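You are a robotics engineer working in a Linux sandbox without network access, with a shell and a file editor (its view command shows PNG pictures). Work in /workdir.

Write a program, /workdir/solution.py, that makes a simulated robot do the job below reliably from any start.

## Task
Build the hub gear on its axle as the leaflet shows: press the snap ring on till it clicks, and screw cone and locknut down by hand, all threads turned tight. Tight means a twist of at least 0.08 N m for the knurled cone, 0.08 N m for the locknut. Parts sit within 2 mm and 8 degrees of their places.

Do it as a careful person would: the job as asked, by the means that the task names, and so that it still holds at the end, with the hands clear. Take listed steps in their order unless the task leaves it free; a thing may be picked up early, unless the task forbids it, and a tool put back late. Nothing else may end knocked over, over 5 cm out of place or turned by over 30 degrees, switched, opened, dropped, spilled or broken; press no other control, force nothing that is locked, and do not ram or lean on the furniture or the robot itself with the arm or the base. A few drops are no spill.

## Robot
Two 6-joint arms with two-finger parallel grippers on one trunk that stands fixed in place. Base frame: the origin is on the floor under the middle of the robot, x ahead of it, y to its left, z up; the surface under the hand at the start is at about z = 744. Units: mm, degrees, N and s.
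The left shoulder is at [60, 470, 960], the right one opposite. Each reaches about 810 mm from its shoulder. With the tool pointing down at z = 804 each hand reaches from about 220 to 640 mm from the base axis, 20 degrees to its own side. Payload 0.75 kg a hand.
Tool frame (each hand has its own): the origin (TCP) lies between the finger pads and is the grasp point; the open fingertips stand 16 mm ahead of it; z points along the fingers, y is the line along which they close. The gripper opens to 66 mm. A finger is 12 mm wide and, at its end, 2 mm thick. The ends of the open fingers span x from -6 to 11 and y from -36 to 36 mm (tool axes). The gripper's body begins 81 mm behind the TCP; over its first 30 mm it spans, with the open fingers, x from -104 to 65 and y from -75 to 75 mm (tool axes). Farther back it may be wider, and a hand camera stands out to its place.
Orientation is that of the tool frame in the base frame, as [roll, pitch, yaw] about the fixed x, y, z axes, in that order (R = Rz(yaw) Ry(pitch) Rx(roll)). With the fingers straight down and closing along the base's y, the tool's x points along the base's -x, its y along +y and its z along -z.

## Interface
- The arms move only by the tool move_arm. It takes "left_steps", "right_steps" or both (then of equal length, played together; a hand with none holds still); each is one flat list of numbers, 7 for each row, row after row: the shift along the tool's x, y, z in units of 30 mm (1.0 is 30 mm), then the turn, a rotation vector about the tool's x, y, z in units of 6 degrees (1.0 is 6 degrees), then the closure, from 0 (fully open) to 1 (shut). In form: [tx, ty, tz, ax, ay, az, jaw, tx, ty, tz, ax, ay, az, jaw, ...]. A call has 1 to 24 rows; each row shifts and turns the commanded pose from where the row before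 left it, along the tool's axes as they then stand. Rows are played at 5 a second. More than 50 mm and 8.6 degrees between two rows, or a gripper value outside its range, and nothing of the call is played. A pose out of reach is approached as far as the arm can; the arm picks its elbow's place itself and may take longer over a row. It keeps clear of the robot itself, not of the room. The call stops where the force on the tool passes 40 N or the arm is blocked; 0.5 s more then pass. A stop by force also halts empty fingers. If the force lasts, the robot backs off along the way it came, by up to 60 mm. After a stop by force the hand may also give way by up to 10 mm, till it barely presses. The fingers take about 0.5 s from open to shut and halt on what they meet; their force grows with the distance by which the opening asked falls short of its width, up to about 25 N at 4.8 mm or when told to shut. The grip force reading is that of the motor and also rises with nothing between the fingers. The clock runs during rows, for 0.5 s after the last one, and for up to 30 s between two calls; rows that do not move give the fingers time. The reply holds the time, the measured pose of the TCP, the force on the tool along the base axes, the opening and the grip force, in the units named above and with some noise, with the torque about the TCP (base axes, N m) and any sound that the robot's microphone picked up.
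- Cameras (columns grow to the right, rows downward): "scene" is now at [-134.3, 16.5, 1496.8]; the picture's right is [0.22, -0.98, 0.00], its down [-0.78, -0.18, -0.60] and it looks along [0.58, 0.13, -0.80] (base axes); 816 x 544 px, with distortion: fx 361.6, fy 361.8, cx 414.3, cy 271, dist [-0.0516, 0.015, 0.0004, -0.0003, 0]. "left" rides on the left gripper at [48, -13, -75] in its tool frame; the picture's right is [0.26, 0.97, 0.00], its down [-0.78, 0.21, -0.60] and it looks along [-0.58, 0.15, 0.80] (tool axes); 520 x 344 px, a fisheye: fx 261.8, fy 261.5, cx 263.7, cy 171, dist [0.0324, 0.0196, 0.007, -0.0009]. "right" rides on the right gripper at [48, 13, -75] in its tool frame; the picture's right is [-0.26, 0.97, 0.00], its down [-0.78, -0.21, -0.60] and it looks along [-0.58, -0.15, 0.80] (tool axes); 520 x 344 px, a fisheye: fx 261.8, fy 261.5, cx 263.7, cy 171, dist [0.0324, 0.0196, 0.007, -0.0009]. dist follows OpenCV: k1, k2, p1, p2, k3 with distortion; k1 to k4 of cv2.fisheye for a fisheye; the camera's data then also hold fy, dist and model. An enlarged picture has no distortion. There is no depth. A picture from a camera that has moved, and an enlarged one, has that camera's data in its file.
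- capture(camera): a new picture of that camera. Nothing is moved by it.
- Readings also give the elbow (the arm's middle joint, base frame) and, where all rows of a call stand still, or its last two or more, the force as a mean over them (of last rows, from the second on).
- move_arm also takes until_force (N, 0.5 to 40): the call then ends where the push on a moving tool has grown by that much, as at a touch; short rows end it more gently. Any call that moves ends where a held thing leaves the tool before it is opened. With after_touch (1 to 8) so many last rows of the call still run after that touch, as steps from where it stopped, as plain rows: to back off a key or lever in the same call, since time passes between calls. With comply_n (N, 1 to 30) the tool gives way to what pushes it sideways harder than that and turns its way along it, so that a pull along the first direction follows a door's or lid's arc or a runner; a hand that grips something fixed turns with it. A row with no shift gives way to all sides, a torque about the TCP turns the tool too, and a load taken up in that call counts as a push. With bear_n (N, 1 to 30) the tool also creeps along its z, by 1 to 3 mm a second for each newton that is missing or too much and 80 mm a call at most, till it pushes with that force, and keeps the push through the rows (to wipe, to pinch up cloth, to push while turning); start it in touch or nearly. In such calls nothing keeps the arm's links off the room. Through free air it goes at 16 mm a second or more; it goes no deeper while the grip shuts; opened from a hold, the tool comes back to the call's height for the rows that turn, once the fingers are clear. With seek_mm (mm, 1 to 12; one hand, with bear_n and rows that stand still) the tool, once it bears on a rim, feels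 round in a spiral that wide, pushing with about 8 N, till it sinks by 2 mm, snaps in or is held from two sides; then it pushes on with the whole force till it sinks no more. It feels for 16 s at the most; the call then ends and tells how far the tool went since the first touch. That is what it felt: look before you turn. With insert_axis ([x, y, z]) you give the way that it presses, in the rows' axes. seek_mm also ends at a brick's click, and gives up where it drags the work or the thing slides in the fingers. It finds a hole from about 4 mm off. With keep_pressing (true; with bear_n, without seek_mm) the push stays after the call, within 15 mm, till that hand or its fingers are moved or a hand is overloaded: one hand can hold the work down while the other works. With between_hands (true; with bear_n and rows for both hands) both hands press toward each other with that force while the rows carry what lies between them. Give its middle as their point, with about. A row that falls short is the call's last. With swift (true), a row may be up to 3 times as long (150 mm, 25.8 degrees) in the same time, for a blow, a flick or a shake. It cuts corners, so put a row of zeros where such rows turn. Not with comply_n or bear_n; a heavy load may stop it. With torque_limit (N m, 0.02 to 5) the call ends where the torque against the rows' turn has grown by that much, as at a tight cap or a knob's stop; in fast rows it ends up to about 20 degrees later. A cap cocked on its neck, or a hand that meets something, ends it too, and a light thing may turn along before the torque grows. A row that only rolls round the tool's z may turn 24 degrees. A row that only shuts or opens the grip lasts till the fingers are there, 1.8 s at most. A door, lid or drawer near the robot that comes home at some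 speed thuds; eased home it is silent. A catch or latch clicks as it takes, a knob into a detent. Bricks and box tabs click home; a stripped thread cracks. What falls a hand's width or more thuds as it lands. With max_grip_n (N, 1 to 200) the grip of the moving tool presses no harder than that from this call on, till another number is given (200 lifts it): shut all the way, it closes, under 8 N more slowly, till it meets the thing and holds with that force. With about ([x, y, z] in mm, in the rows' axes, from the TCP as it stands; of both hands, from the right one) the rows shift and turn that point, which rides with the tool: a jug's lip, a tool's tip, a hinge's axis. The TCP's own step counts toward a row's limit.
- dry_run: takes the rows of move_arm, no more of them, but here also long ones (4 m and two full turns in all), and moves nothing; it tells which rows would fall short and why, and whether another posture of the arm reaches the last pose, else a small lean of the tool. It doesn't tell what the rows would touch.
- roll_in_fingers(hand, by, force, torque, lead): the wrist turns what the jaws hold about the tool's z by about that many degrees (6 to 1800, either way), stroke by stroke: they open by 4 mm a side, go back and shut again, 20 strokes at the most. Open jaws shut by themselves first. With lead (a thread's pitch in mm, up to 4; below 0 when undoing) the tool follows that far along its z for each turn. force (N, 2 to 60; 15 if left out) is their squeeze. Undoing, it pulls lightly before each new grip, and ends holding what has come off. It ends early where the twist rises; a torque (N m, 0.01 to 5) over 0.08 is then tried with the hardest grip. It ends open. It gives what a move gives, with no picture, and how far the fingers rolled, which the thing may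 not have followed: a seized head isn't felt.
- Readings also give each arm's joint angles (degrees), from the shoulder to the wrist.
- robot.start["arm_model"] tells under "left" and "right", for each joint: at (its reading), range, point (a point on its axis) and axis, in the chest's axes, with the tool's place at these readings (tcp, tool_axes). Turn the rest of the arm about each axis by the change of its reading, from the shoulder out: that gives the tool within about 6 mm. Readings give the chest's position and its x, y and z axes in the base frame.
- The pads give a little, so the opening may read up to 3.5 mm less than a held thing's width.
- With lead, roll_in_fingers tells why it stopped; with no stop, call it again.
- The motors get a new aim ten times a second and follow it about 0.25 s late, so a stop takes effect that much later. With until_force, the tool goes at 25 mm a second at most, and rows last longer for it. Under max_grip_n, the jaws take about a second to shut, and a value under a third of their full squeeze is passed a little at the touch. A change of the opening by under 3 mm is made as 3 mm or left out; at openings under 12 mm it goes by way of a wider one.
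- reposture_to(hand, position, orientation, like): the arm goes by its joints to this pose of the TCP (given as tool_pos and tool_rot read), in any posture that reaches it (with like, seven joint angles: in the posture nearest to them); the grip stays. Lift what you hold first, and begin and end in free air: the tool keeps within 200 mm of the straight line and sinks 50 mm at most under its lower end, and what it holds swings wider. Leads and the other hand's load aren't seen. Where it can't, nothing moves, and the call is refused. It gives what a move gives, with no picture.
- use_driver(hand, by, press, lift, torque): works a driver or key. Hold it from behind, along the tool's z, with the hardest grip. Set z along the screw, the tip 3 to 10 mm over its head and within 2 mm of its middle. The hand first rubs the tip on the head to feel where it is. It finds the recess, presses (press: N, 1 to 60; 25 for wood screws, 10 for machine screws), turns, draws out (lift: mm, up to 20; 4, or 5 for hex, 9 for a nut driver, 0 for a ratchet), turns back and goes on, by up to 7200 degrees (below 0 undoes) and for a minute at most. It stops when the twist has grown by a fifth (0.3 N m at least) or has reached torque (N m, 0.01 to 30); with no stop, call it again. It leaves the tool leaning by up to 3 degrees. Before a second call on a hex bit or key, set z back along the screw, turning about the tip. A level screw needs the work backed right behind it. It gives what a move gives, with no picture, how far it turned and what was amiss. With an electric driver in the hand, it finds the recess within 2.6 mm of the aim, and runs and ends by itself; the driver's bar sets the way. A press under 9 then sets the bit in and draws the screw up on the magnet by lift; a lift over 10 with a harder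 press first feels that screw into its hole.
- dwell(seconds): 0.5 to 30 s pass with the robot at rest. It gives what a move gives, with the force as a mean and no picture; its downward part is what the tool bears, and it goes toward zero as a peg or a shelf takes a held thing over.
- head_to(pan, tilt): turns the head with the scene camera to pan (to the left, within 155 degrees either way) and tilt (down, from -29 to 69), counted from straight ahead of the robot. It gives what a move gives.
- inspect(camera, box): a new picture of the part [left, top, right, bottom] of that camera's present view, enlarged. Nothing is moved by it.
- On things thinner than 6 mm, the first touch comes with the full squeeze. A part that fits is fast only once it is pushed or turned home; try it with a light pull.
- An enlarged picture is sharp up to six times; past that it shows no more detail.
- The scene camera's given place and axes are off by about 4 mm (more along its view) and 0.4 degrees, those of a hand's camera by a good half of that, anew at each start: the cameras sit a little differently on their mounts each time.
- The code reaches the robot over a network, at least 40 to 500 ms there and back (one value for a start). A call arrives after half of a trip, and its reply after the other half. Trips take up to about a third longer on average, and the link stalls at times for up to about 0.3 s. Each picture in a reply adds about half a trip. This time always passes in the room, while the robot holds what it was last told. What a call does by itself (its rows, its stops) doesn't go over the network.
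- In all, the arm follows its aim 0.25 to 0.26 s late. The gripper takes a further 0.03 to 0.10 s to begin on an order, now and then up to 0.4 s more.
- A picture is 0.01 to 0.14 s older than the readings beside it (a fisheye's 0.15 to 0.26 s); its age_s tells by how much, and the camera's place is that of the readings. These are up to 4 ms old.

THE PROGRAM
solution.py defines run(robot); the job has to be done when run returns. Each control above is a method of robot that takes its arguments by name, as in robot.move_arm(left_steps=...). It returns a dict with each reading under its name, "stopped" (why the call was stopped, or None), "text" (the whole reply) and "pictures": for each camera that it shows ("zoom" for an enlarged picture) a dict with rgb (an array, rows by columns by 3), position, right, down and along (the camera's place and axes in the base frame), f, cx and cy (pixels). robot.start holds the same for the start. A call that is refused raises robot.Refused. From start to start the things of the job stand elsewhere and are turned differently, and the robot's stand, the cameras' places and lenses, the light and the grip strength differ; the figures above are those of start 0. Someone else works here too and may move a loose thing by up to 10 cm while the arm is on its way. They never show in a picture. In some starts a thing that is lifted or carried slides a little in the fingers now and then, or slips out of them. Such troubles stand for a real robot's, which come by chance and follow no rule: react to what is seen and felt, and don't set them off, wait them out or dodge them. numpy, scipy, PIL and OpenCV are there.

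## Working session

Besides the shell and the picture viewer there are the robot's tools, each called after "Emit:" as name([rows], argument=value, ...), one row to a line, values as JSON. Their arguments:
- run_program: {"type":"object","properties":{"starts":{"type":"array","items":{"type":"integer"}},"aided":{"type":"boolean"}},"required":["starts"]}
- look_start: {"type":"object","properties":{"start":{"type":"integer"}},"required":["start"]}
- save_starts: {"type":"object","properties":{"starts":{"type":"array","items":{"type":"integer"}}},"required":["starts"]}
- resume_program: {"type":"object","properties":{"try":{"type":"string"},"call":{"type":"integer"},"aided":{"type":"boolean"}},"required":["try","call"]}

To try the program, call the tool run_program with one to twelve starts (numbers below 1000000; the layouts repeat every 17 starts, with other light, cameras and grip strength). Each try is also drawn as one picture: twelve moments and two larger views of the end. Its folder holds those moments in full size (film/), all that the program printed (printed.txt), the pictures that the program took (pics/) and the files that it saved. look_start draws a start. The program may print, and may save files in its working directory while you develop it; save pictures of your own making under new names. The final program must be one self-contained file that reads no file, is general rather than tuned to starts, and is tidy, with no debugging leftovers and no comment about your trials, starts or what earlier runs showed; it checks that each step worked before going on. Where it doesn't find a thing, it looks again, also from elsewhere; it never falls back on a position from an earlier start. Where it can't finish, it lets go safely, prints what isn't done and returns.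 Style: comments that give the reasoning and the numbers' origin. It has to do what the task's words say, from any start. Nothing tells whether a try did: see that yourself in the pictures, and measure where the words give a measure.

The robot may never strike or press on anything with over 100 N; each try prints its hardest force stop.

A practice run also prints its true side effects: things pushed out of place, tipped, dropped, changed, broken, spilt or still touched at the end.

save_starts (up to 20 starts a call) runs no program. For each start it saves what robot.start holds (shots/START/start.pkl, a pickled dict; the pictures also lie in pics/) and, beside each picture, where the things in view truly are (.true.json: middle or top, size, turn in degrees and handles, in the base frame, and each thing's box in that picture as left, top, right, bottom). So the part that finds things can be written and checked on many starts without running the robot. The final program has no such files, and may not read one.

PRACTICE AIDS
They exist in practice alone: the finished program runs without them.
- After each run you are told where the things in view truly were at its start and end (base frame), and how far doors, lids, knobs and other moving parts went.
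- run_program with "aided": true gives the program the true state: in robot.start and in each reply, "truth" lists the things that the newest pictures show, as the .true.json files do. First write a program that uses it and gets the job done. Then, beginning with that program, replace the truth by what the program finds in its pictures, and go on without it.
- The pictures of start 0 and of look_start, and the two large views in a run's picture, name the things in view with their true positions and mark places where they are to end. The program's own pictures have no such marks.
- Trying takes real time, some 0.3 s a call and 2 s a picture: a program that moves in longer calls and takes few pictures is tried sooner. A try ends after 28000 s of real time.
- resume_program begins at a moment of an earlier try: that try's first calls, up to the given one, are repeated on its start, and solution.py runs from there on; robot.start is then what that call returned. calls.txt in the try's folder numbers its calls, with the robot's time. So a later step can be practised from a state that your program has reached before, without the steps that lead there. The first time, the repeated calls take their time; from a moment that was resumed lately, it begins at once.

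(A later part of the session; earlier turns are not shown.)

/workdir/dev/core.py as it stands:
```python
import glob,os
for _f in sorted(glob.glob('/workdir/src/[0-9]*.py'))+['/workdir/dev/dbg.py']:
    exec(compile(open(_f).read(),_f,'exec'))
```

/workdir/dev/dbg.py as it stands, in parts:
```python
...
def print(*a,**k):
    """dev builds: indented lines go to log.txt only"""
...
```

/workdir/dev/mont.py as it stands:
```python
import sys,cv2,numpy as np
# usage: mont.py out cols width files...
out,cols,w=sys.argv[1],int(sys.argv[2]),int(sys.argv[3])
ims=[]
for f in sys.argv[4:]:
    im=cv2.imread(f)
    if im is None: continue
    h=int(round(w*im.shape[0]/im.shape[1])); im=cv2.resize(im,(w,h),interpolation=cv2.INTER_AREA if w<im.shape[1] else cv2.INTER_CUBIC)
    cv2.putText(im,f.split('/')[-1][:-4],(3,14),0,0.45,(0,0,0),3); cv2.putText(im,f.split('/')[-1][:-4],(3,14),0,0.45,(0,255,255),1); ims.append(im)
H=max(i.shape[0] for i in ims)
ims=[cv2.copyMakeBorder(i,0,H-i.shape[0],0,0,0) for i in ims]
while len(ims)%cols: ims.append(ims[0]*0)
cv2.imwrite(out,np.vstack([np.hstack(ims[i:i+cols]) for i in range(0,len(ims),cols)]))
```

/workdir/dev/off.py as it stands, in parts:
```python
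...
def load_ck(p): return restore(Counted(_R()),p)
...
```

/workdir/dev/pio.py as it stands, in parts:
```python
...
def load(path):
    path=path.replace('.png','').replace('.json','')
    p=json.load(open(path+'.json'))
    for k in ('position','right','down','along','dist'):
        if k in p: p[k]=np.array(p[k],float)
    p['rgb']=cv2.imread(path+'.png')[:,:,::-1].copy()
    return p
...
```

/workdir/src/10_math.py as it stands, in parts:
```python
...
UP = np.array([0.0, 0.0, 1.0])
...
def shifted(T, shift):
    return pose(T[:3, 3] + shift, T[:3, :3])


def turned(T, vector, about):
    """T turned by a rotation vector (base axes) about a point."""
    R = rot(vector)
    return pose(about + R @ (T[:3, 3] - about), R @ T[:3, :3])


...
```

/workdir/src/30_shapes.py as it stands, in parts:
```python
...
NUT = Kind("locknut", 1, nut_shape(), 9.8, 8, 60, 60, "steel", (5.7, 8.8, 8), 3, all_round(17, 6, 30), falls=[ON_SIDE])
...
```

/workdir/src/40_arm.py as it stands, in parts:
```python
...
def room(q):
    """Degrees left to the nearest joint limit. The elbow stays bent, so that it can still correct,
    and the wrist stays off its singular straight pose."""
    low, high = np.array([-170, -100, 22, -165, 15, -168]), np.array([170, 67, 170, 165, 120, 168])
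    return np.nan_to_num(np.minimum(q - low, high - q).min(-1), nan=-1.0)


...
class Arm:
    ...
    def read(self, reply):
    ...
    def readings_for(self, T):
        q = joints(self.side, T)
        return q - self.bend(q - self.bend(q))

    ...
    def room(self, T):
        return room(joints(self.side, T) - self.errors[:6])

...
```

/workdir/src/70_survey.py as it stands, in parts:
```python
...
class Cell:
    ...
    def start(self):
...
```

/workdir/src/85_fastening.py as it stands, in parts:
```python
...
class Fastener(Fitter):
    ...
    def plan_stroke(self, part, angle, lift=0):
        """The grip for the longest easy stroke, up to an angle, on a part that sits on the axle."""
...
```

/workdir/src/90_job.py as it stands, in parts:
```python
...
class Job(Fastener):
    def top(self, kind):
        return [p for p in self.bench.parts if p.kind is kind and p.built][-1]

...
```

```bash
cd /workdir; cat src/70_survey.py
```

```text
# ---------------------------------------------------------------------------------------------
# Moving about and keeping track of the parts.
# ---------------------------------------------------------------------------------------------

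CRUISE = TABLE + AXLE_TOP + 22  # nothing that the hand has or holds travels lower than this


class Cell:
    """The robot at the bench: it travels, looks, and knows where the parts are."""

    def __init__(self, robot):
        self.robot = robot
        self.arms = [Arm(robot, side) for side in SHOULDERS]
        self.bench = self.scene = self.scene_fix = None
        self.first_views = []  # the head's pictures of the untouched bench, to tell later what has changed
        self.refuted = []  # (kind, place) where a close look found no such part

    def start(self):
        for arm in self.arms:
            arm.jump(arm.rest_pose)
        calibration = Calibration(self.arms, self.seek_axle())
        for arm in self.arms:
            self.bench = Bench(calibration.axle)
            seen = 0
            for k, T in enumerate(calibration.viewpoints(arm)):
                self.travel(arm, T, rest=4)
                if sum(a is arm for a, _ in calibration.fingers) < 1 + (k > 2):
                    calibration.see_fingers(arm)
                seen += calibration.see_stand(arm)
                calibration.solve()
            if seen < 4:
                raise Trouble(f"the {arm.side} hand's camera does not make out the axle stand")
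            print(arm.side, arm.errors, calibration.axle[:3, 3], np.abs(calibration.left).max())  #dbg
            self.park(arm)
        self.bench = Bench(calibration.axle)
        self.stands = [(a.side, q, T) for a, q, T in calibration.stands], [(a.side, T) for a, T in calibration.fingers]  #dbg
        self.align_head()
        self.survey()

    def face(self, point):
        way = point - self.robot.start["pictures"]["scene"]["position"]
        reply = self.robot.head_to(pan=heading(way), tilt=min(69, heading([norm(way[:2]), -way[2]])))
        self.scene = reply["pictures"].get("scene") or self.robot.capture(camera="scene")["pictures"]["scene"]
        self.scene_fix = np.eye(4)

    def scene_view(self, points):
        box = box_around(self.scene, self.scene_fix @ camera_pose(self.scene), points, 2)
        picture = self.robot.inspect(camera="scene", box=box)["pictures"]["zoom"]
        return View(picture, self.scene_fix @ camera_pose(picture))

    def seek_axle(self):
        """Look over all of the bench that the arms can reach, the middle first."""
        for y in (0, 300, -300):
            self.face(np.array([450, y, TABLE]))
            axle = find_axle(self.scene_view([[450 + a, y + b, TABLE] for a, b in rectangle(260, 310)]))
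            if axle is not None:
                self.face(axle[:3, 3])
                return axle
        raise Trouble("the axle stand was not found")

    def raised(self, arm, T, height=CRUISE):
        """The pose over T with all of the hand above a height. Where that is too far off, the hand
        leans outward."""
        points = arm.outline(OPENING)
        out = unit((T[:3, 3] - SHOULDERS[arm.side]) * [1, 1, 0])
        least = min(28, np.nan_to_num(joints(arm.side, T)[2], nan=28) - 0.1)
        for lean in range(0, 60, 2):
            high = turned(T, lean * np.cross(out, UP), apply(T, PADS))
            high = shifted(high, max(0, height - apply(high, points)[:, 2].min()) * UP)
            if joints(arm.side, high)[2] > least:
                return high
        raise Trouble("a pose is out of reach")

    def ascent(self, arm, T):
        """Joint readings from a pose up to cruising height."""
        lowest = apply(T, arm.outline(OPENING))[:, 2].min()
        heights = np.linspace(lowest, CRUISE, max(int((CRUISE - lowest) / 20), 0) + 2)
        return [arm.readings_for(self.raised(arm, T, height)) for height in heights]

    def travel(self, arm, goal, opening=None, rest=2):
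        """Up to cruising height, across by the joints, and straight down."""
        path, down = self.ascent(arm, arm.wanted)[1:], self.ascent(arm, goal)[::-1]
        start, end = path[-1], down[0]
        length = norm(arm.true_pose(start)[:3, 3] - arm.true_pose(end)[:3, 3])
        count = int(max((np.abs(end - start) / [4, 4, 4, 8, 8, 8]).max(), length / 35)) + 1
        across = [arm.readings_for(self.raised(arm, arm.true_pose(start + (end - start) * k / count)))
                  for k in range(count + 1)]
        if opening and self.bench.clearance(apply(arm.wanted, hand_points(opening))) < 7:
            arm.go(path, rest=0)  # there is no room to open the fingers down here
            path = []
        # The arm cuts corners, so it pauses at both.
        arm.go(path + across + down, opening, rest)
        if arm.astray():
            arm.jump(goal)

    def park(self, arm):
        if norm(arm.tool[:3, 3] - arm.rest_pose[:3, 3]) > 30:
            self.travel(arm, arm.rest_pose, rest=0)

    def take(self, arm):
        """Clear the space for this arm."""
        for other in self.arms:
            if other is not arm:
                self.park(other)

    def forget(self, part, why):
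        self.refuted.append((part.kind, part.kind.middle(part.T)))
        part.T = None
        raise Trouble(why)

    def distrust(self, kind, T):
        """A find has to fit the better, the more often one in that place has come to nothing."""
        return 0.1 * sum(k is kind and norm(place - kind.middle(T)) < 8 for k, place in self.refuted)

    def taken(self, kind, T):
        return any(norm((p.kind.middle(p.T) - kind.middle(T))[:2]) < 0.8 * (p.kind.radius + kind.radius)
                   for p in self.bench.known())

    def note(self, found):
        """Give the best of the candidates to the parts whose places are not known. Pins and pawls come
        last, since a corner of a larger part can look like one."""
        for merit, kind, T in sorted(found, key=lambda f: (f[1] in (PIN, PAWL_KIND), -f[0])):
            lost = [p for p in self.bench.parts if p.kind is kind and p.T is None]
            on_stand = np.abs(apply(inverse(self.bench.axle), kind.middle(T))[:2]).max() < 32
            merit -= self.distrust(kind, T)
            if lost and merit > {PIN: 0.88, PLANET: 0.68}.get(kind, 0.82) and not self.taken(kind, T) and not on_stand:
                lost[0].T = T
                print(f'   found {kind.name} {merit:.2f}', apply(inverse(self.bench.axle), T[:3, 3]), round(yaw_of(T)), round(lean_of(T)))  #dbg

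    def missing(self):
        return [kind for kind in KINDS if any(p.kind is kind and p.T is None for p in self.bench.parts)]

    def align_head(self):
        """Correct the head camera's given pose, so that it sees the axle where the hands do."""
        axle = self.bench.axle
        view = self.scene_view(apply(axle, [[x, y, z] for x, y in rectangle(50, 50) for z in (0, 110)]))
        T = slide(view, AXLE, [axle], 25, shrink=1)
        T = refine([(view, ())], AXLE, T, spread(8, 0.3, 0.6, 5), axle, reaches=(3, 2, 2)).T
        self.scene_fix = axle @ inverse(T)

    def standing(self):
        return [(AXLE, self.bench.axle, 0.5)] + [(p.kind.shape, p.T, 0.5) for p in self.bench.known()]

    def visit(self, point, distance, tried=()):
        """Bring a hand's camera to where it has a clear view of a point, some 45 degrees from the
        places that have been tried. Returns that arm, or None if the point is too far off."""
        best = (np.inf, None, None)
        for arm, tilt, roll, more in product(self.arms, range(-20, 45, 10), range(-135, 136, 45), (0, 40, 80)):
            R = hand_rotation(heading(point - SHOULDERS[arm.side]), tilt, roll)
            T = viewpoint(arm, R, point, distance + more)
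            eye = (T @ arm.mount())[:3, 3]
            cost = 1 - unit(eye - point)[2] + more / 100 + abs(roll) / 1000 + 1 / max(arm.room(T), 0.1)
            cost += sum(5 * max(unit(eye - point) @ unit(other - point) - 0.7, 0) for other in tried)
            if arm.room(T) > 2 and cost < best[0] and self.bench.clearance(apply(T, hand_points(OPENING))) > 15:
                cost += 2 * any(shape.hides(apply(inverse(place), [point + 8 * unit(eye - point)]),
                                            apply(inverse(place), eye), 3)[0] for shape, place, _ in self.standing())
                best = (cost, arm, T) if cost < best[0] and not self.bench.over_axle(T) else best
        if best[1] is not None:
            self.take(best[1])
            self.travel(best[1], best[2], OPENING)
        return best[1]

    def examine(self, point, floors, doubt, looks=2):
        """Look from several sides for a missing part, in any attitude, on these levels around a point."""
        bench, sights, found = self.bench, [], []
        size = doubt + max(math.hypot(kind.radius, kind.height / 2) for kind in self.missing())
        for _ in range(looks):
            arm = self.visit(point, 120 + size / 2, [view.camera[:3, 3] for view, _ in sights])
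            view = arm and arm.look(point, size)
            if view is not None:
                sights.append((view, bench.hiders(view, point, size) + [arm.fingers(1)]))
                dump('examine', arm, view, self.missing()[0], pose(point), sights[-1][1], (floors, doubt, [k.name for k in self.missing()]))  #dbg
        for kind in self.missing() if sights else ():
            # What is wide enough to go over the axle can also stay hanging on it.
            hangs = [bench.axle[2, 3] + AXLE_TOP - 8] * (looks > 2 and kind.radius > 9.5)
            found.append((*locate_fallen(sights, kind, point, [*floors, *hangs], doubt, lambda T: not bench.inside(kind, T)), kind))
        print('   examine', point, [(k.name, round(e), round(s, 2), round(lean_of(T)), k.middle(T).round()) for e, s, T, k in found if s])  #dbg
        for view, hiders in sights: show('examine', view, [(k.shape, T, hiders) for e, s, T, k in found if s])  #dbg
        for _, score, T, kind in sorted(found, key=lambda f: -f[0]):
            if score and score - self.distrust(kind, T) > 0.48:
                next(p for p in bench.parts if p.kind is kind and p.T is None).T = T
                return

    def sweep(self):
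        """Go over the mat and its borders with the hands' cameras, for what the head does not see.
        Returns the places where something may lie that has toppled, the likeliest first."""
        bench, hints = self.bench, []
        for x, y in product((-160, -20, 110), (0, 140, -140)):
            point = apply(bench.axle, [x, y, 0])
            arm = self.missing() and self.visit(point, 270)
            view = arm and arm.look([point + polar(130, a) for a in range(0, 360, 45)], 1)
            if view:
                hiders = self.standing() + [arm.fingers(2)]
                found = spot(view, bench.axle, self.missing(), hiders)
                self.note(found)
                if PIN in self.missing():
                    contrast, T = lying_pin([(view, hiders)], point, [point[2]], 140, 1.0)
                    found.append((2 * contrast, PIN, T))
                hints += [(merit, kind.middle(T)) for merit, kind, T in found if merit > 0.55 and not self.taken(kind, T)]
                show('search', view, [(p.kind.shape, p.T) for p in bench.known()])  #dbg
        return [place for _, place in sorted(hints, key=lambda hint: -hint[0])[:8]]

    def survey(self):
        """Find the parts that are missing or have moved: first from the head, then with the hands."""
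        bench, floor = self.bench, self.bench.axle[2, 3]
        for arm in self.arms:
            self.park(arm)
        boxes = [(x - 20, y, 122, 142) for x, y in rectangle(85, 105)] + [(-20, 0, 300, 450)]
        views = [self.scene_view(apply(bench.axle, [[x + a, y + b, 5] for a, b in rectangle(*half)])) for x, y, *half in boxes]
        pairs, self.first_views = list(zip(views, self.first_views)), self.first_views or views
        places = []
        for view, before in pairs[:4]:
            changed = changes(view, before)
            for part in bench.known():
                patch = changed[footprint(view, apply(part.T, part.kind.rims))]
                if not part.built and patch.size > 40 and patch.mean() > 0.25:
                    places.append(part.kind.middle(part.T))
                    part.T = None
        lost = [p for p in bench.parts if p.T is None]
        print('   lost', [p.kind.name for p in lost])  #dbg
        self.note([found for view in views[:4] for found in spot(view, bench.axle, self.missing(), self.standing())])
        # What has moved may have fallen, so the head's guess only tells where to look.
        for part in lost:
            if pairs and part.T is not None:
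                places.insert(0, part.kind.middle(part.T))
                part.T = None
        for view, before in pairs: show('change', View(dict(rgb=view.rgb * (0.5 + 0.5 * changes(view, before)[..., None]), f=1, cx=0, cy=0), np.eye(4)))  #dbg
        examined = []

        def search(places):
            for place in places:
                near = examined + [p.kind.middle(p.T) for p in lost if p.T is not None]
                if self.missing() and all(norm((place - other)[:2]) > 11 for other in near) and place[2] < floor + 30:
                    examined.append(place)
                    self.examine(place, floor + np.array([-4, 0, 4]), 14)  # the table, the mat, or a peg

        search(places)
        # The hub is a likely place, as parts are held over it the longest.
        top = max([floor + 30] + [p.T[2, 3] + p.kind.height for p in bench.known() if p.built])
        if pairs and self.missing():
            self.examine(apply(bench.axle, [0, 0, top - floor]), np.arange(top, top - 22, -2), 32, 3)
        search([place for view, before in pairs for place in strays(view, before, bench)[:4]])
        search(self.sweep())
        print('   missing', [k.name for k in self.missing()])  #dbg
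```

```bash
cd /workdir; cd runs/052_start46; python3 ../../dev/mont.py /workdir/m0.jpg 3 520 dbg/158* dbg/159* dbg/160* dbg/161* dbg/162* dbg/167*; sed -n 1078,1122p calls.txt | cut -c1-330
```

```text
1078 1521.3 s move_arm
1079 1523.2 s move_arm
1080 1524.1 s move_arm
1081 1524.3 s inspect
1082 1528.6 s move_arm
1083 1529.5 s move_arm
1084 1529.9 s inspect
1085 1531.6 s move_arm
1086 1532.7 s move_arm
1087 1533.5 s move_arm
1088 1534.4 s move_arm
1089 1535.3 s move_arm
1090 1536.4 s move_arm
1091 1537.5 s move_arm
1092 1538.8 s move_arm
1093 1539.9 s move_arm
1094 1540.9 s move_arm
1095 1542.0 s move_arm
1096 1543.2 s move_arm
1097 1544.2 s move_arm
1098 1545.3 s move_arm
1099 1546.4 s move_arm
1100 1547.2 s move_arm
1101 1548.2 s move_arm
1102 1549.1 s move_arm
1103 1550.1 s move_arm
1104 1551.0 s move_arm
1105 1551.9 s move_arm
1106 1552.8 s move_arm
1107 1553.7 s move_arm
1108 1554.6 s move_arm
1109 1555.5 s move_arm
1110 1556.6 s move_arm
1111 1561.3 s move_arm
1112 1562.7 s move_arm
1113 1564.6 s move_arm
1114 1570.3 s move_arm
1115 1571.6 s move_arm
1116 1573.2 s reposture_to
1117 1574.1 s move_arm
1118 1574.3 s inspect
1119 1576.2 s move_arm
1120 1578.3 s move_arm
1121 1579.2 s reposture_to
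1122 1580.2 s move_arm
```

View /workdir/m0.jpg

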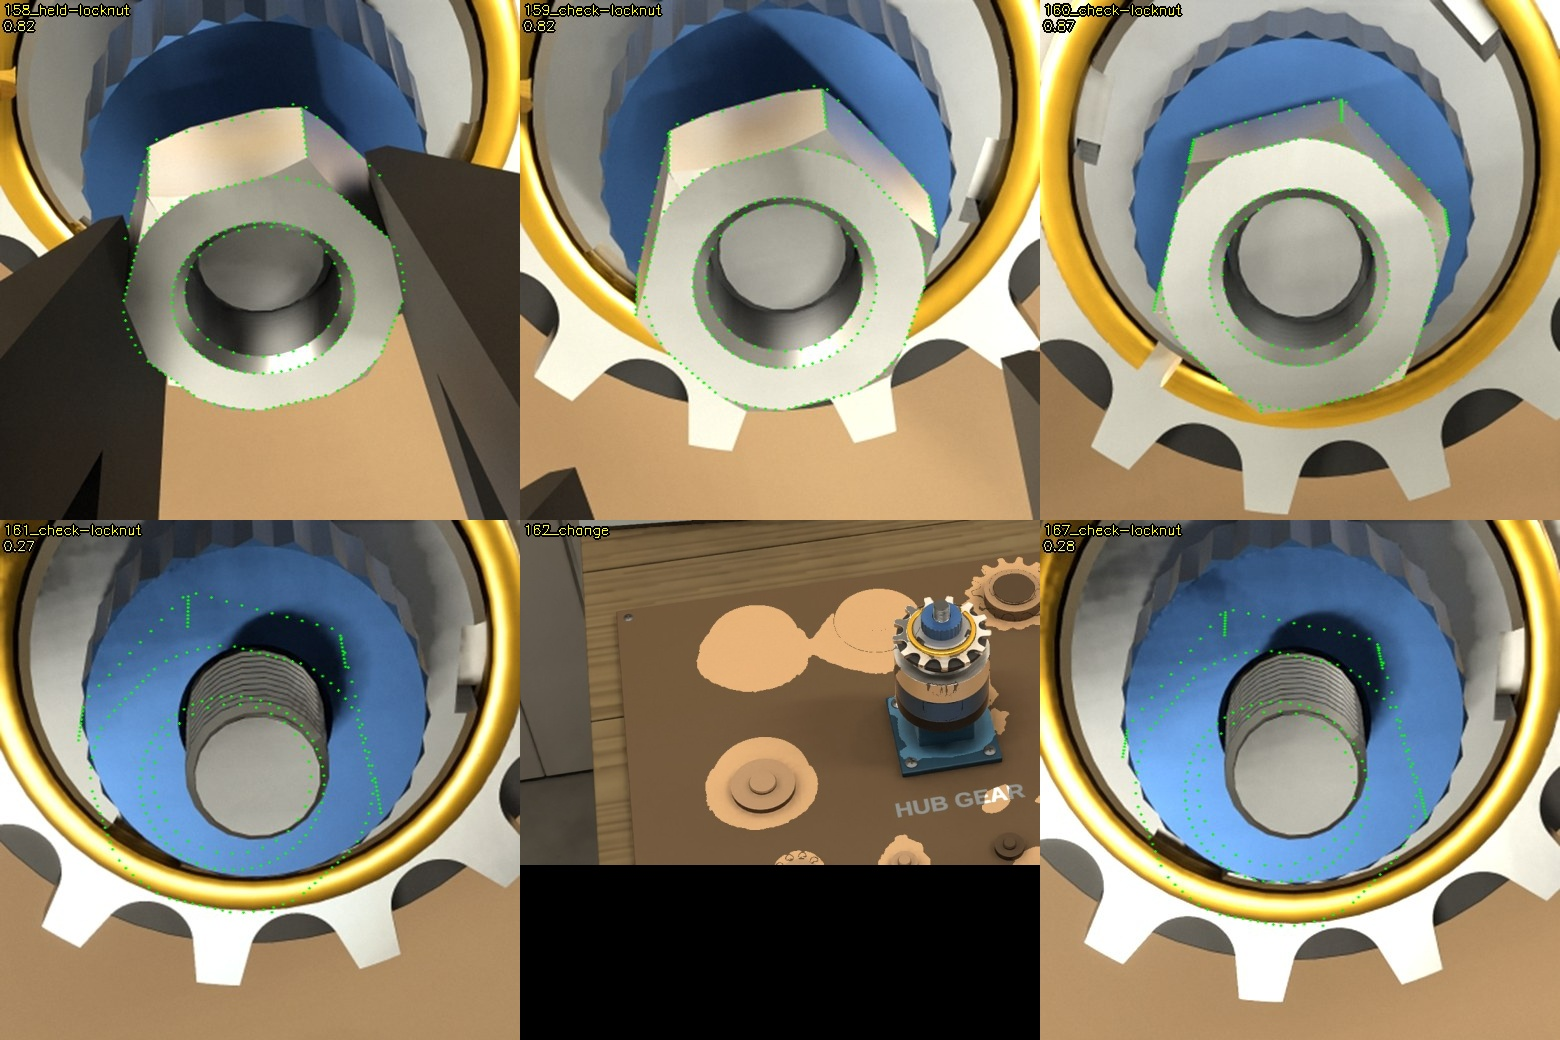

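```bash
cd /workdir; cat src/40_arm.py
```

```text
# ---------------------------------------------------------------------------------------------
# The arms. Link lengths and joint ranges are those of robot.start["arm_model"]. Joints are
# counted waist, shoulder, elbow, forearm roll, wrist pitch, wrist roll, as for the right arm.
# ---------------------------------------------------------------------------------------------

UPPER_ARM, FOREARM, HAND, CRANK = 305.85, 300.0, 199.8, 11.228
SHOULDERS = {"left": np.array([60.0, 470.0, 960.0]), "right": np.array([60.0, -470.0, 960.0])}
OPENING = 66.0
RUN_UP = 27.0  # a fine approach begins so far over its goal
# By how much each joint trails its aim, whichever way it moves; refined while the arm works.
FRICTION = np.array([0.2, 0.75, 0.4, 0.06, 0.06, 0.2])
STIFFNESS = np.array([50, 290, 250, 11, 42, 11])  # N m/rad, from how far the joints give under a push


def forward(side, q):
    fore = rot_z(q[0]) @ rot_y(q[1] + q[2])
    wrist = SHOULDERS[side] + rot_z(q[0]) @ rot_y(q[1] + CRANK)[:, 2] * UPPER_ARM + fore[:, 2] * FOREARM
    R = fore @ rot_z(q[3]) @ rot_y(q[4]) @ rot_z(q[5])
    return pose(wrist + HAND * R[:, 2], R)


def joints(side, T):
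    """The elbow-up joint angles for one tool pose or many; NaN where it is out of reach."""
    x, y, z = np.moveaxis(T[..., :3, 3] - HAND * T[..., :3, 2] - SHOULDERS[side], -1, 0)
    cosine = (x * x + y * y + z * z - UPPER_ARM ** 2 - FOREARM ** 2) / (2 * UPPER_ARM * FOREARM)
    bend, waist = np.arccos(np.where(np.abs(cosine) > 1, np.nan, cosine)), np.arctan2(y, x)
    upper = np.arctan2(np.hypot(x, y), z) - np.arctan2(FOREARM * np.sin(bend), UPPER_ARM + FOREARM * cosine)
    cw, sw, cp, sp = (f(a)[..., None] for a in (waist, upper + bend) for f in (np.cos, np.sin))
    out, across, up = cw * T[..., 0, :3] + sw * T[..., 1, :3], cw * T[..., 1, :3] - sw * T[..., 0, :3], T[..., 2, :3]
    down, along = cp * out - sp * up, sp * out + cp * up  # the tool's axes as the forearm sees them
    return np.stack([waist, upper - CRANK * DEG, bend + CRANK * DEG, np.arctan2(across[..., 2], down[..., 2]),
                     np.arccos(np.clip(along[..., 2], -1, 1)), np.arctan2(along[..., 1], -along[..., 0])], -1) / DEG


def room(q):
    """Degrees left to the nearest joint limit. The elbow stays bent, so that it can still correct,
    and the wrist stays off its singular straight pose."""
    low, high = np.array([-170, -100, 22, -165, 15, -168]), np.array([170, 67, 170, 165, 120, 168])
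    return np.nan_to_num(np.minimum(q - low, high - q).min(-1), nan=-1.0)


def loads(q):
    """The levers that gravity has on the shoulder, elbow and wrist pitch, each about 1 at most."""
    fore = rot_y(q[1] + q[2])
    hand = (fore @ rot_z(q[3]) @ rot_y(q[4]))
    wrist = hand[1, 1] * hand[0, 2] - hand[0, 1] * hand[1, 2]
    elbow = fore[0, 2] + 0.25 * hand[0, 2]
    return np.array([0, 0.6 * math.sin((q[1] + CRANK) * DEG) + 0.4 * elbow, elbow,
                     fore[1, 2] * hand[0, 2] - fore[0, 2] * hand[1, 2], wrist, 0])


def to_pixels(picture, points):
    """Where points, given in the camera's own axes, fall in its plain picture."""
    x, y, z = np.asarray(points, float).T
    k = picture["dist"]
    if picture.get("model") == "fisheye":
        t = np.arctan2(np.hypot(x, y), z)
        stretch = t * (1 + k[0] * t ** 2 + k[1] * t ** 4 + k[2] * t ** 6 + k[3] * t ** 8) / (np.hypot(x, y) + 1e-9)
    else:
        r2 = (x * x + y * y) / z ** 2
        stretch = (1 + k[0] * r2 + k[1] * r2 ** 2) / z
    return np.stack([picture["f"] * x * stretch + picture["cx"], picture["f"] * y * stretch + picture["cy"]], 1)


def box_around(picture, camera, points, margin):
    """The box of the plain picture that holds these points with a margin (mm), or None."""
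    local = apply(inverse(camera), np.atleast_2d(points))
    if local[:, 2].min() < 15:
        return None
    pixels = to_pixels(picture, np.vstack([local + margin * np.array(d) for d in
                                           ((1, 0, 0), (-1, 0, 0), (0, 1, 0), (0, -1, 0))]))
    size = np.array(picture["rgb"].shape[1::-1])
    low, high = np.clip(pixels.min(0), 0, size), np.clip(pixels.max(0), 0, size)
    return [int(round(v)) for v in (*low, *high)] if (high - low).min() > 10 else None


class Trouble(Exception):
    """A step did not work out."""


class Arm:
    """One arm. Its poses are true ones: the readings, corrected by the calibration. The joints are
    soft, so each aim is set ahead by the sag and the friction that the joint will trail by."""

    def __init__(self, robot, side):
        self.robot, self.side = robot, side
        self.lens = robot.start["pictures"][side]
        model = robot.start["arm_model"][side]
        start = pose(robot.start[side + "_tool_pos"], np.array(model["tool_axes"]).T)
        self.given_mount = inverse(start) @ camera_pose(self.lens)
        self.errors = np.zeros(15)  # joint offsets (6), flex under gravity (3), camera mount (6)
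        self.trail = np.stack([np.zeros(6), FRICTION], 1)
        self.doubt = np.tile(np.diag([0.2, 0.1]) ** 2, (6, 1, 1))
        self.opening, self.heard = OPENING, ""
        self.part = self.held = None  # what it holds, and that thing's pose in the tool frame
        self.rest_pose = pose([300, 0.92 * SHOULDERS[side][1], 1010], rot_y(180))
        self.read(robot.start)
        self.restart()

    def read(self, reply):
        self.reply = reply
        R = Rotation.from_euler("xyz", reply[self.side + "_tool_rot"], degrees=True).as_matrix()
        q = joints(self.side, pose(reply[self.side + "_tool_pos"], R))
        self.q = self.q if np.isnan(q).any() else q
        self.width = reply[self.side + "_gripper_width"]
        self.twist = -float(R[:, 2] @ reply[self.side + "_torque"])  # against rolling clockwise
        self.heard += str(reply.get("heard") or "")
        if reply.get("heard"): print('    heard', reply["heard"])  #dbg

    def bend(self, q, errors=None):
        errors = self.errors if errors is None else errors
        return errors[:6] + loads(q) * [0, errors[6], errors[7], errors[8], errors[8], 0]

    def mount(self, errors=None):
        errors = self.errors if errors is None else errors
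        return self.given_mount @ pose(errors[9:12], rot(errors[12:15]))

    def true_pose(self, q, errors=None):
        return forward(self.side, q + self.bend(q, errors))

    @property
    def tool(self):
        return self.true_pose(self.q)

    @property
    def camera(self):
        return self.tool @ self.mount()

    def fingers(self, grow):
        """The fingers as a hider. Their pads give, so on a part they stand wider than they read."""
        return fingers_shape(self.width + 1.3 * (self.part is not None)), self.tool, grow

    def hiders(self, grow):
        return [self.fingers(grow)] + ([] if self.part is None else [(self.part.kind.shape, self.tool @ self.held, 0.7)])

    def outline(self, width):
        """Points on the hand and on what it holds (tool frame)."""
        points = hand_points(width)
        return points if self.part is None else np.vstack([points, apply(self.held, self.part.kind.rims)])

    def readings_for(self, T):
        q = joints(self.side, T)
        return q - self.bend(q - self.bend(q))

    def sag(self, q):
        return loads(q) * [0, 1.5, 0.5, 0.0, 0.0, 0] + self.trail[:, 0]

    def learn(self, before):
        """A Kalman step on the sag and the friction of each joint that has just moved freely. The
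        robot's own inverse kinematics scatters the joints by 0.05 to 0.2 degrees."""
        miss = self.q - self.want
        for j, scatter in enumerate((0.05, 0.12, 0.2, 0.12, 0.2, 0.15)):
            moved = (self.q[j] - before[j]) * self.way[j]
            if moved > 0.4:
                h = np.array([1.0, -self.way[j]])
                P = self.doubt[j] + np.diag([0.01 + 0.002 * min(moved, 20), 0.003]) ** 2
                gain = P @ h / (h @ P @ h + scatter ** 2)
                self.trail[j] += gain * np.clip(miss[j], -0.6, 0.6)
                self.doubt[j] = P - np.outer(gain, h @ P)

    def rates(self, q, point):
        """By how many mm a point of the tool moves for a degree of each joint."""
        here = apply(self.true_pose(q), point)
        return np.stack([apply(self.true_pose(q + 0.1 * e), point) - here for e in np.eye(6)], 1) / 0.1

    def bearing_down(self, q, point, force):
        """Where to aim the joints so that, held up at q, a point of the tool pushes straight down.
        Merely aiming lower would also push outward, with more than half of that force."""
        return q - force * self.rates(q, point)[2] / 1000 / DEG ** 2 / STIFFNESS

    def send(self, aims, opening=None, rest=0, **options):
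        """Run the motors' aim through these poses, then rest for so many rows."""
        self.opening = self.opening if opening is None else opening
        rows = []
        for aim in aims:
            whole = pose_step(aim, self.aim)
            for left in range(int(max(norm(whole[:3]) / 49, norm(whole[3:]) / 8.4)) + 1, 0, -1):
                # The robot rounds each row to 0.1 mm and 0.01 degrees; so is it here, to keep count.
                step = pose_step(inverse(self.aim) @ aim, np.eye(4)) / left
                shift, turn = step[:3].round(1), step[3:].round(2)
                rows.append([*(shift / 30), *(turn / 6)])
                self.aim = self.aim @ pose(shift, rot(turn))
        rows += [[0.0] * 6] * rest
        closure = float(np.clip(1 - self.opening / OPENING, 0, 1))
        for k in range(0, len(rows), 24):
            steps = [float(v) for row in rows[k:k + 24] for v in (*row, closure)]
            self.read(self.robot.move_arm(**{self.side + "_steps": steps}, **options))
            if self.reply["stopped"]:
                print('STOPPED', self.reply["stopped"], self.reply["text"][:300])  #dbg
                self.restart()
                raise Trouble(f"the {self.side} arm was stopped: {self.reply['stopped']}")

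    def lead(self, q):
        """The aim that brings the joints from where they were last wanted to these readings."""
        # A waist that is to stay gets no lead, or it would creep on.
        moving = np.abs(q - self.want) > [0.06, 0.01, 0.01, 0.01, 0.01, 0.01]
        self.way, self.want = np.where(moving, np.sign(q - self.want), self.way * [0, 1, 1, 1, 1, 1]), q
        return forward(self.side, q - self.sag(q) + self.trail[:, 1] * self.way)

    def restart(self):
        """At the start and after a stop, the robot's aim is the pose that it measures."""
        self.want, self.way, self.aim = self.q, np.zeros(6), forward(self.side, self.q)

    def room(self, T):
        return room(joints(self.side, T) - self.errors[:6])

    def astray(self):
        """A pose beyond a joint's range changes the robot's aim without a word; it shows as a miss."""
        miss = pose_step(self.tool, self.wanted)
        if norm(miss[:3]) > 12 or norm(miss[3:]) > 3: print('    miss', miss)  #dbg
        return norm(miss[:3]) > 14 or norm(miss[3:]) > 4

    @property
    def wanted(self):
        return self.true_pose(self.want)

    def line(self, goal, start=None, step=30.0):
        """Joint readings along a straight line."""
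        start = self.wanted if start is None else start
        way = pose_step(goal, start)
        count = int(max(norm(way[:3]) / step, norm(way[3:]) / 6)) + 1
        return [self.readings_for(stepped(start, way * (k + 1) / count)) for k in range(count)]

    def go(self, path, opening=None, rest=1):
        """Move through a list of joint readings, one a row."""
        if np.isnan(path).any():
            raise Trouble("a pose is out of reach")
        before = self.q
        self.send([self.lead(q) for q in path], opening, rest)
        self.learn(before)

    def jump(self, T):
        """Go by the joints to a pose in free air. This also makes the aim exactly known again."""
        self.aim = self.lead(self.readings_for(T))
        rpy = Rotation.from_matrix(self.aim[:3, :3]).as_euler("xyz", degrees=True)
        self.read(self.robot.reposture_to(hand=self.side, position=self.aim[:3, 3].tolist(), orientation=rpy.tolist(),
                                          like=list(self.reply[self.side + "_joint angles"])))

    def rise(self, height, rest=1):
        """Go straight up, as far as the arm reaches."""
        self.go([q for q in self.line(shifted(self.wanted, height * UP), step=8) if q[2] > 15], rest=rest)

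    def shift(self, way):
        self.send([shifted(self.aim, way)])
        self.want = self.q

    def slants(self, goal):
        """Lines over a goal, nearly upright, each with how poorly the arm follows it. A joint that
        stops sticks in its friction and no longer answers to corrections, so the waist has to keep
        turning, and the elbow about as fast as the shoulder."""
        q = self.readings_for(goal)
        out, across = polar(1, q[0]), polar(1, q[0] + 90)
        per_out, per_up = (q - self.readings_for(shifted(goal, -e)) for e in (out, UP))
        best = np.clip(-(per_up[2] - 0.9 * per_up[1]) / (per_out[2] - 0.9 * per_out[1]), -0.22, 0.22)
        lines = [(UP + share * best * out + side * across, 8 * (1 - share) * abs(best) + 8 * (0.14 - abs(side)))
                 for share in (1, 0.5, 0) for side in (0.14, -0.14, 0.07, -0.07)]
        return [(line, cost + 100 * (self.room(shifted(goal, RUN_UP * line)) < -0.9)) for line, cost in lines]

    def approach(self, goal, point, line, beyond=0.0):
        """Bring a point of the tool down a line to where it is in the goal pose, to about 0.3 mm.
        Each new orientation lands the hand up to a mm off, so the last steps are plain shifts, long
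        enough to keep the joints sliding. About 0.7 of a miss carries over to the next step."""
        target = apply(goal, point)
        for redo in range(3):
            top = shifted(goal, RUN_UP * line)
            if norm(apply(self.wanted, point) - apply(top, point)) > 1:
                self.go(self.line(top, step=10.0), rest=0)
            self.go([self.readings_for(shifted(goal, 18 * line))])
            mended = np.zeros(3)
            trace = []  #dbg
            axes = np.array([polar(1, self.q[0]), polar(1, self.q[0] + 90), UP])  #dbg
            for height, lower in ((18, 12), (12, 6), (6, -beyond)):
                miss = apply(self.tool, point) - target - height * line
                trace.append((axes @ miss).round(1))  #dbg
                if height == 6 and norm(miss[:2]) > 1.2 and redo < 2:
                    break
                step = np.clip(0.75 * miss - 0.1 * mended * [1, 1, 0], -4, 4)
                mended += step
                self.shift((max(lower, 0) - height) * line + min(lower, 0) * UP - step)
            else:
                print('    approach', *trace, (axes @ (apply(self.tool, point) - target + beyond * UP)).round(1), 'elbow', round(self.q[2]), axes @ line)  #dbg
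                return
            print('    redo', *trace)  #dbg

    def look(self, points, margin):
        """An enlarged picture of what lies around these points, or None if they are out of view. The
        place that comes with a picture differs from the arm's readings by up to a mm. The moves go by
        the readings, so the picture must too, and by fresh ones, since the joints creep."""
        self.send([], rest=1)
        box = box_around(self.lens, self.camera, points, margin)
        if box is None:
            return None
        picture = self.robot.inspect(camera=self.side, box=box)["pictures"]["zoom"]
        return View(picture, self.camera)
```

```bash
cd /workdir; cat dev/dbg.py; ls dev | tr '\n' ' '; ls runs/052_start46/ck | tr '\n' ' '; cat dev/x48.py 2>/dev/null | head -40
```

```text
import pickle, os, time
np.set_printoptions(suppress=True,linewidth=200,precision=2)
LOG=[]
def overlay(view,items,scale=1,gain=1.0):
    im=np.clip(view.rgb[:,:,::-1]*gain,0,255).astype(np.uint8).copy()
    if scale!=1: im=cv2.resize(im,None,fx=scale,fy=scale,interpolation=cv2.INTER_CUBIC)
    cols=[(0,255,0),(255,0,255),(0,255,255),(0,0,255),(255,255,0)]
    for i,it in enumerate(items):
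        shape,T=it[:2]; others=it[2] if len(it)>2 else ()
        p,t,_=view.visible(shape,T,others)
        for u,v in view.project(p):
            if abs(u)<5000 and abs(v)<5000: cv2.circle(im,(int(round(((u+.5)*scale-.5)*16)),int(round(((v+.5)*scale-.5)*16))),12,cols[i%5],-1,cv2.LINE_AA,4)
    return im
def grid(ims,cols,w=None):
    if w: ims=[cv2.resize(i,(w,int(w*i.shape[0]/i.shape[1])),interpolation=cv2.INTER_AREA if w<i.shape[1] else cv2.INTER_CUBIC) for i in ims]
    H=max(i.shape[0] for i in ims); W=max(i.shape[1] for i in ims)
    ims=[cv2.copyMakeBorder(i,0,H-i.shape[0],0,W-i.shape[1],0) for i in ims]
    while len(ims)%cols: ims.append(ims[0]*0)
    return np.vstack([np.hstack(ims[i:i+cols]) for i in range(0,len(ims),cols)])
def label(im,s,y=14):
    cv2.putText(im,s,(3,y),0,0.45,(0,0,0),3); cv2.putText(im,s,(3,y),0,0.45,(0,255,255),1); return im
_N=[0]
def show(name,view,items=(),text=''):
    if view is None or not os.path.exists('pics') and 'runs' not in os.getcwd(): return
    os.makedirs('dbg',exist_ok=True); _N[0]+=1
    cv2.imwrite('dbg/%03d_%s.jpg'%(_N[0],name.replace(' ','-')),label(overlay(view,items,gain=1.15),text,30),[1,88])
    return _N[0]

class Counted:
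    """wraps the robot: counts calls so that checkpoints know their call number"""
    def __init__(s,r,n=0): s._r=r; s.n=n; s.start=r.start; s.Refused=r.Refused
    def __getattr__(s,name):
        f=getattr(s._r,name)
        def g(**k):
            s.n+=1; return f(**k)
        return g
class _P(pickle.Pickler):
    def persistent_id(s,o):
        if isinstance(o,Counted): return ('robot',)
        if isinstance(o,Kind): return ('kind',o.name)
        if isinstance(o,type) and o.__name__ in globals() and globals()[o.__name__] is o and o.__module__==Kind.__module__: return ('class',o.__name__)
        if isinstance(o,Grip):
            for k in KINDS:
                for i,g in enumerate(k.grips):
                    if g is o: return ('grip',k.name,i)
def checkpoint(robot,obj,name):
    os.makedirs('ck',exist_ok=True)
    with open(f'ck/{name}.pkl','wb') as f: _P(f).dump((robot.n,robot.start['pictures'],obj))
    print(f'== checkpoint {name} call {robot.n}')
def restore(robot,path):
    class U(pickle.Unpickler):
        def persistent_load(s,p):
            if p[0]=='robot': return robot
            if p[0]=='class': return globals()[p[1]]
            k=[k for k in KINDS if k.name==p[1]][0]
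            return k if p[0]=='kind' else k.grips[p[2]]
    n,pics,obj=U(open(path,'rb')).load(); robot.n=n; robot.start=dict(robot.start,pictures=pics); return obj
_print=print
def print(*a,**k):
    """dev builds: indented lines go to log.txt only"""
    if os.getcwd()!='/workdir':
        with open('log.txt','a') as f: _print(*a,**k,file=f)
        if not (a and isinstance(a[0],str) and a[0].startswith(('Trouble','Not','Done','RESULT'))): return
        t=a[0].replace('; the commanded pose is now the measured one','').replace('Trouble: ','T: ')[:120]
        if t.startswith('T: '):
            if t in LOG or 'dropped' in t: return
            LOG.append(t)
        a=(t,)+a[1:]
    _print(*a,**k)
def dump(tag,arm,view,kind,T,hiders,truez=None):
    """keeps what is needed to redo a fit offline"""
    def nm(s):
        if s is AXLE: return 'axle'
        for k in KINDS:
            if k.shape is s: return k.name
        return ('fingers',arm.width+1.3*(arm.part is not None))
    with open('fits.pkl','ab') as f:
        pickle.dump(dict(tag=tag,png=cv2.imencode('.png',view.rgb.astype(np.uint8))[1],side=arm.side,camera=view.camera,f=view.f,centre=view.centre,kind=kind.name,T=T,hiders=[(nm(s),P,g) for s,P,g in hiders],truez=truez,tool=arm.tool,width=arm.width),f)
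__pycache__ a1.py a2.py a3.py a31.py a32.py a4.py a5.py a6.py a7.py a8.py after.sh b1.py b2.py b3.py b4.py b5.py b6.py b7.py ba.py build.py c1.py c2.py c3.py c4.py c5.py c6.py core.py dbg.py ed.py f1.pkl f1.py f20.py f21.py f22.py f23.py fits.py g1.py g2.py kin.py mont.py mv.py off.py p1.pkl p1.py p10.py p11.py p12.py p2.pkl p2.py p3.py p4.py p5.py p6.pkl p6.py p7.py p8.py p9.py pio.py plot.py s1.py s2.py s3.pkl s3.py s4.pkl s4.py s5.pkl s5.py s6.py s7.py s8.py seq.py sumry.py truth.py x1.py x2.py x3.py x30.py x31.py x32.py x33.py x34.py x4.py x40.py x41.py x42.py x43.py x44.py x45.py x46.py x47.py x5.py x50.py x51.py x6.py x7.py x8.py x9.py 00.pkl 01_129.pkl 02_165.pkl 03_197.pkl 04_231.pkl 05_278.pkl 06_313.pkl 07_351.pkl 08_394.pkl 09_445.pkl 10_476.pkl 11_507.pkl 12_554.pkl 13_592.pkl 14_640.pkl 15_681.pkl 16_718.pkl 17_749.pkl 18_780.pkl 19_829.pkl 20_1081.pkl t_1118.pkl t_1135.pkl t_1152.pkl t_1169.pkl t_1186.pkl t_1203.pkl t_1220.pkl t_1237.pkl t_1254.pkl t_1271.pkl t_1288.pkl t_1305.pkl t_1322.pkl t_1339.pkl t_1356.pkl t_1373.pkl t_1390.pkl t_1407.pkl t_1424.pkl 
```

```bash
cd /workdir; cat dev/off.py; cat dev/x44.py | head -40
```

```text
exec(open('/workdir/dev/core.py').read())
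class _R: start={}; Refused=Exception
def load_ck(p): return restore(Counted(_R()),p)
def mkjob(axle,things,start=7):
    """things: (kind name, middle, R or yaw, built)"""
    r=_R(); r.start=pickle.load(open(f'/workdir/shots/{start}/start.pkl','rb')); job=Job(Counted(r)); job.bench=Bench(pose(axle))
    for name,m,R,built in things:
        p=next(p for p in job.bench.parts if p.kind.name==name and p.T is None)
        R=rot_z(R) if np.isscalar(R) else R
        p.T=pose(np.array(m,float)-R@[0,0,p.kind.height/2],R)
        if built: p.seat=Seat(None,inverse(job.bench.axle)@p.T)
    return job
def run(robot):
    robot=Counted(robot); job=restore(robot,'/workdir/runs/041_start26/ck/fcone.pkl')
    try:
        part=[p for p in job.bench.parts if p.kind is NUT][0]
        arm=job.arms[1]
        for b in (0,10,20,30,40):
            plan=Plan(0,arm,part,(b,19,(0,0)),2)
            job.hover(plan); job.see_loose(arm,part); y0=yaw_of(part.T)
            arm.opening=30; arm.approach(plan.tool,PADS,job.way_in(arm,plan.tool,30))
            arm.send([],0,rest=2); print(b,y0,arm.width)
            show('shut',arm.look(apply(part.T,[0,0,4]),18),[(NUT.shape,part.T)],f'{b} {arm.width}')
            job.let_go(arm,22)
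    except Trouble as t: print('Trouble',t)
```

```bash
cd /workdir; cat > /tmp/q1.py <<'E'
exec(open('/workdir/dev/off.py').read())
job=load_ck('/workdir/runs/052_start46/ck/20_1081.pkl')
nut=job.top(NUT)
plan=job.plan_stroke(nut,-300)
arm=plan.arm
print(arm.errors[:6], arm.trail.T)
for a in range(0,-301,-30):
    T=turned(plan.tool,a*UP,nut.T[:3,3]); print(a,arm.readings_for(T),arm.room(T), arm.readings_for(shifted(T,30*UP)))
print(arm.reply['right_joint angles'], arm.q)
print(arm.robot.start.keys())
s=pickle.load(open('/workdir/shots/7/start.pkl','rb'))
for j in s['arm_model']['right']['joints']: print(j)
job=load_ck('/workdir/runs/052_start46/ck/t_1118.pkl')
print(job.arms[1].reply['text'])
E
python3 /tmp/q1.py
```

```text
  stroke locknut right by -300 tilt -4 cost 2.2
[-0.71 -0.75  0.29  2.37  0.06 -3.34] [[-0.01  0.08  0.06 -0.07  0.05  0.02]
 [ 0.23  0.69  0.51  0.06  0.08  0.19]]
0 [38.57 47.14 51.37  0.05 84.71 40.28] 19.552814456451372 [38.57 46.2  47.35  0.04 89.66 40.49]
-30 [37.97 45.1  55.18  1.34 81.36 69.36] 21.597000605252028 [37.97 43.97 51.48  1.3  86.18 69.67]
-60 [37.82 42.73 59.57  1.69 77.32 98.94] 23.970486302298504 [37.82 41.42 56.15  1.63 82.04 99.28]
-90 [ 38.19  40.65  63.38   0.96  73.65 129.32] 26.049333235575617 [ 38.19  39.2   60.15   0.89  78.32 129.6 ]
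-120 [ 39.01  39.35  65.74  -0.77  71.27 160.54] 7.46189894524332 [ 39.01  37.82  62.62  -0.81  75.92 160.67]
-150 [  40.04   39.1    66.19   -3.01   70.81 -167.78] 0.21997517073464223 [  40.04   37.55   63.09   -2.99   75.46 -167.83]
-180 [  40.98   39.96   64.63   -5.04   72.39 -136.29] 26.74059466930521 [  40.98   38.47   61.46   -4.98   77.05 -136.51]
-210 [  41.56   41.75   61.37   -6.25   75.6  -105.52] 24.953712466626243 [  41.56   40.37   58.05   -6.18   80.29 -105.84]
-240 [ 41.65  44.06  57.12  -6.36  79.6  -75.61] 22.6400728207009 [ 41.65  42.85  53.55  -6.32  84.38 -75.95]
-270 [ 41.23  46.32  52.9   -5.45  83.39 -46.35] 20.36812791146108 [ 41.23  45.31  49.01  -5.43  88.28 -46.62]
-300 [ 40.43  47.89  49.96  -3.8   85.91 -17.42] 18.800009042474457 [ 40.43  47.04  45.8   -3.79  90.92 -17.55]
[38.6, 36.5, 0.0, 65.4, 1.2, 71.1, -20.5] [ 38.61  36.45  65.55   1.26  70.99 -20.45]
dict_keys(['pictures'])Traceback (most recent call last):
  File "/tmp/q1.py", line 12, in <module>
    for j in s['arm_model']['right']['joints']: print(j)
             ~~~~~~~~~~~~~~~~~~~~~~~^^^^^^^^^^
KeyError: 'joints'
```

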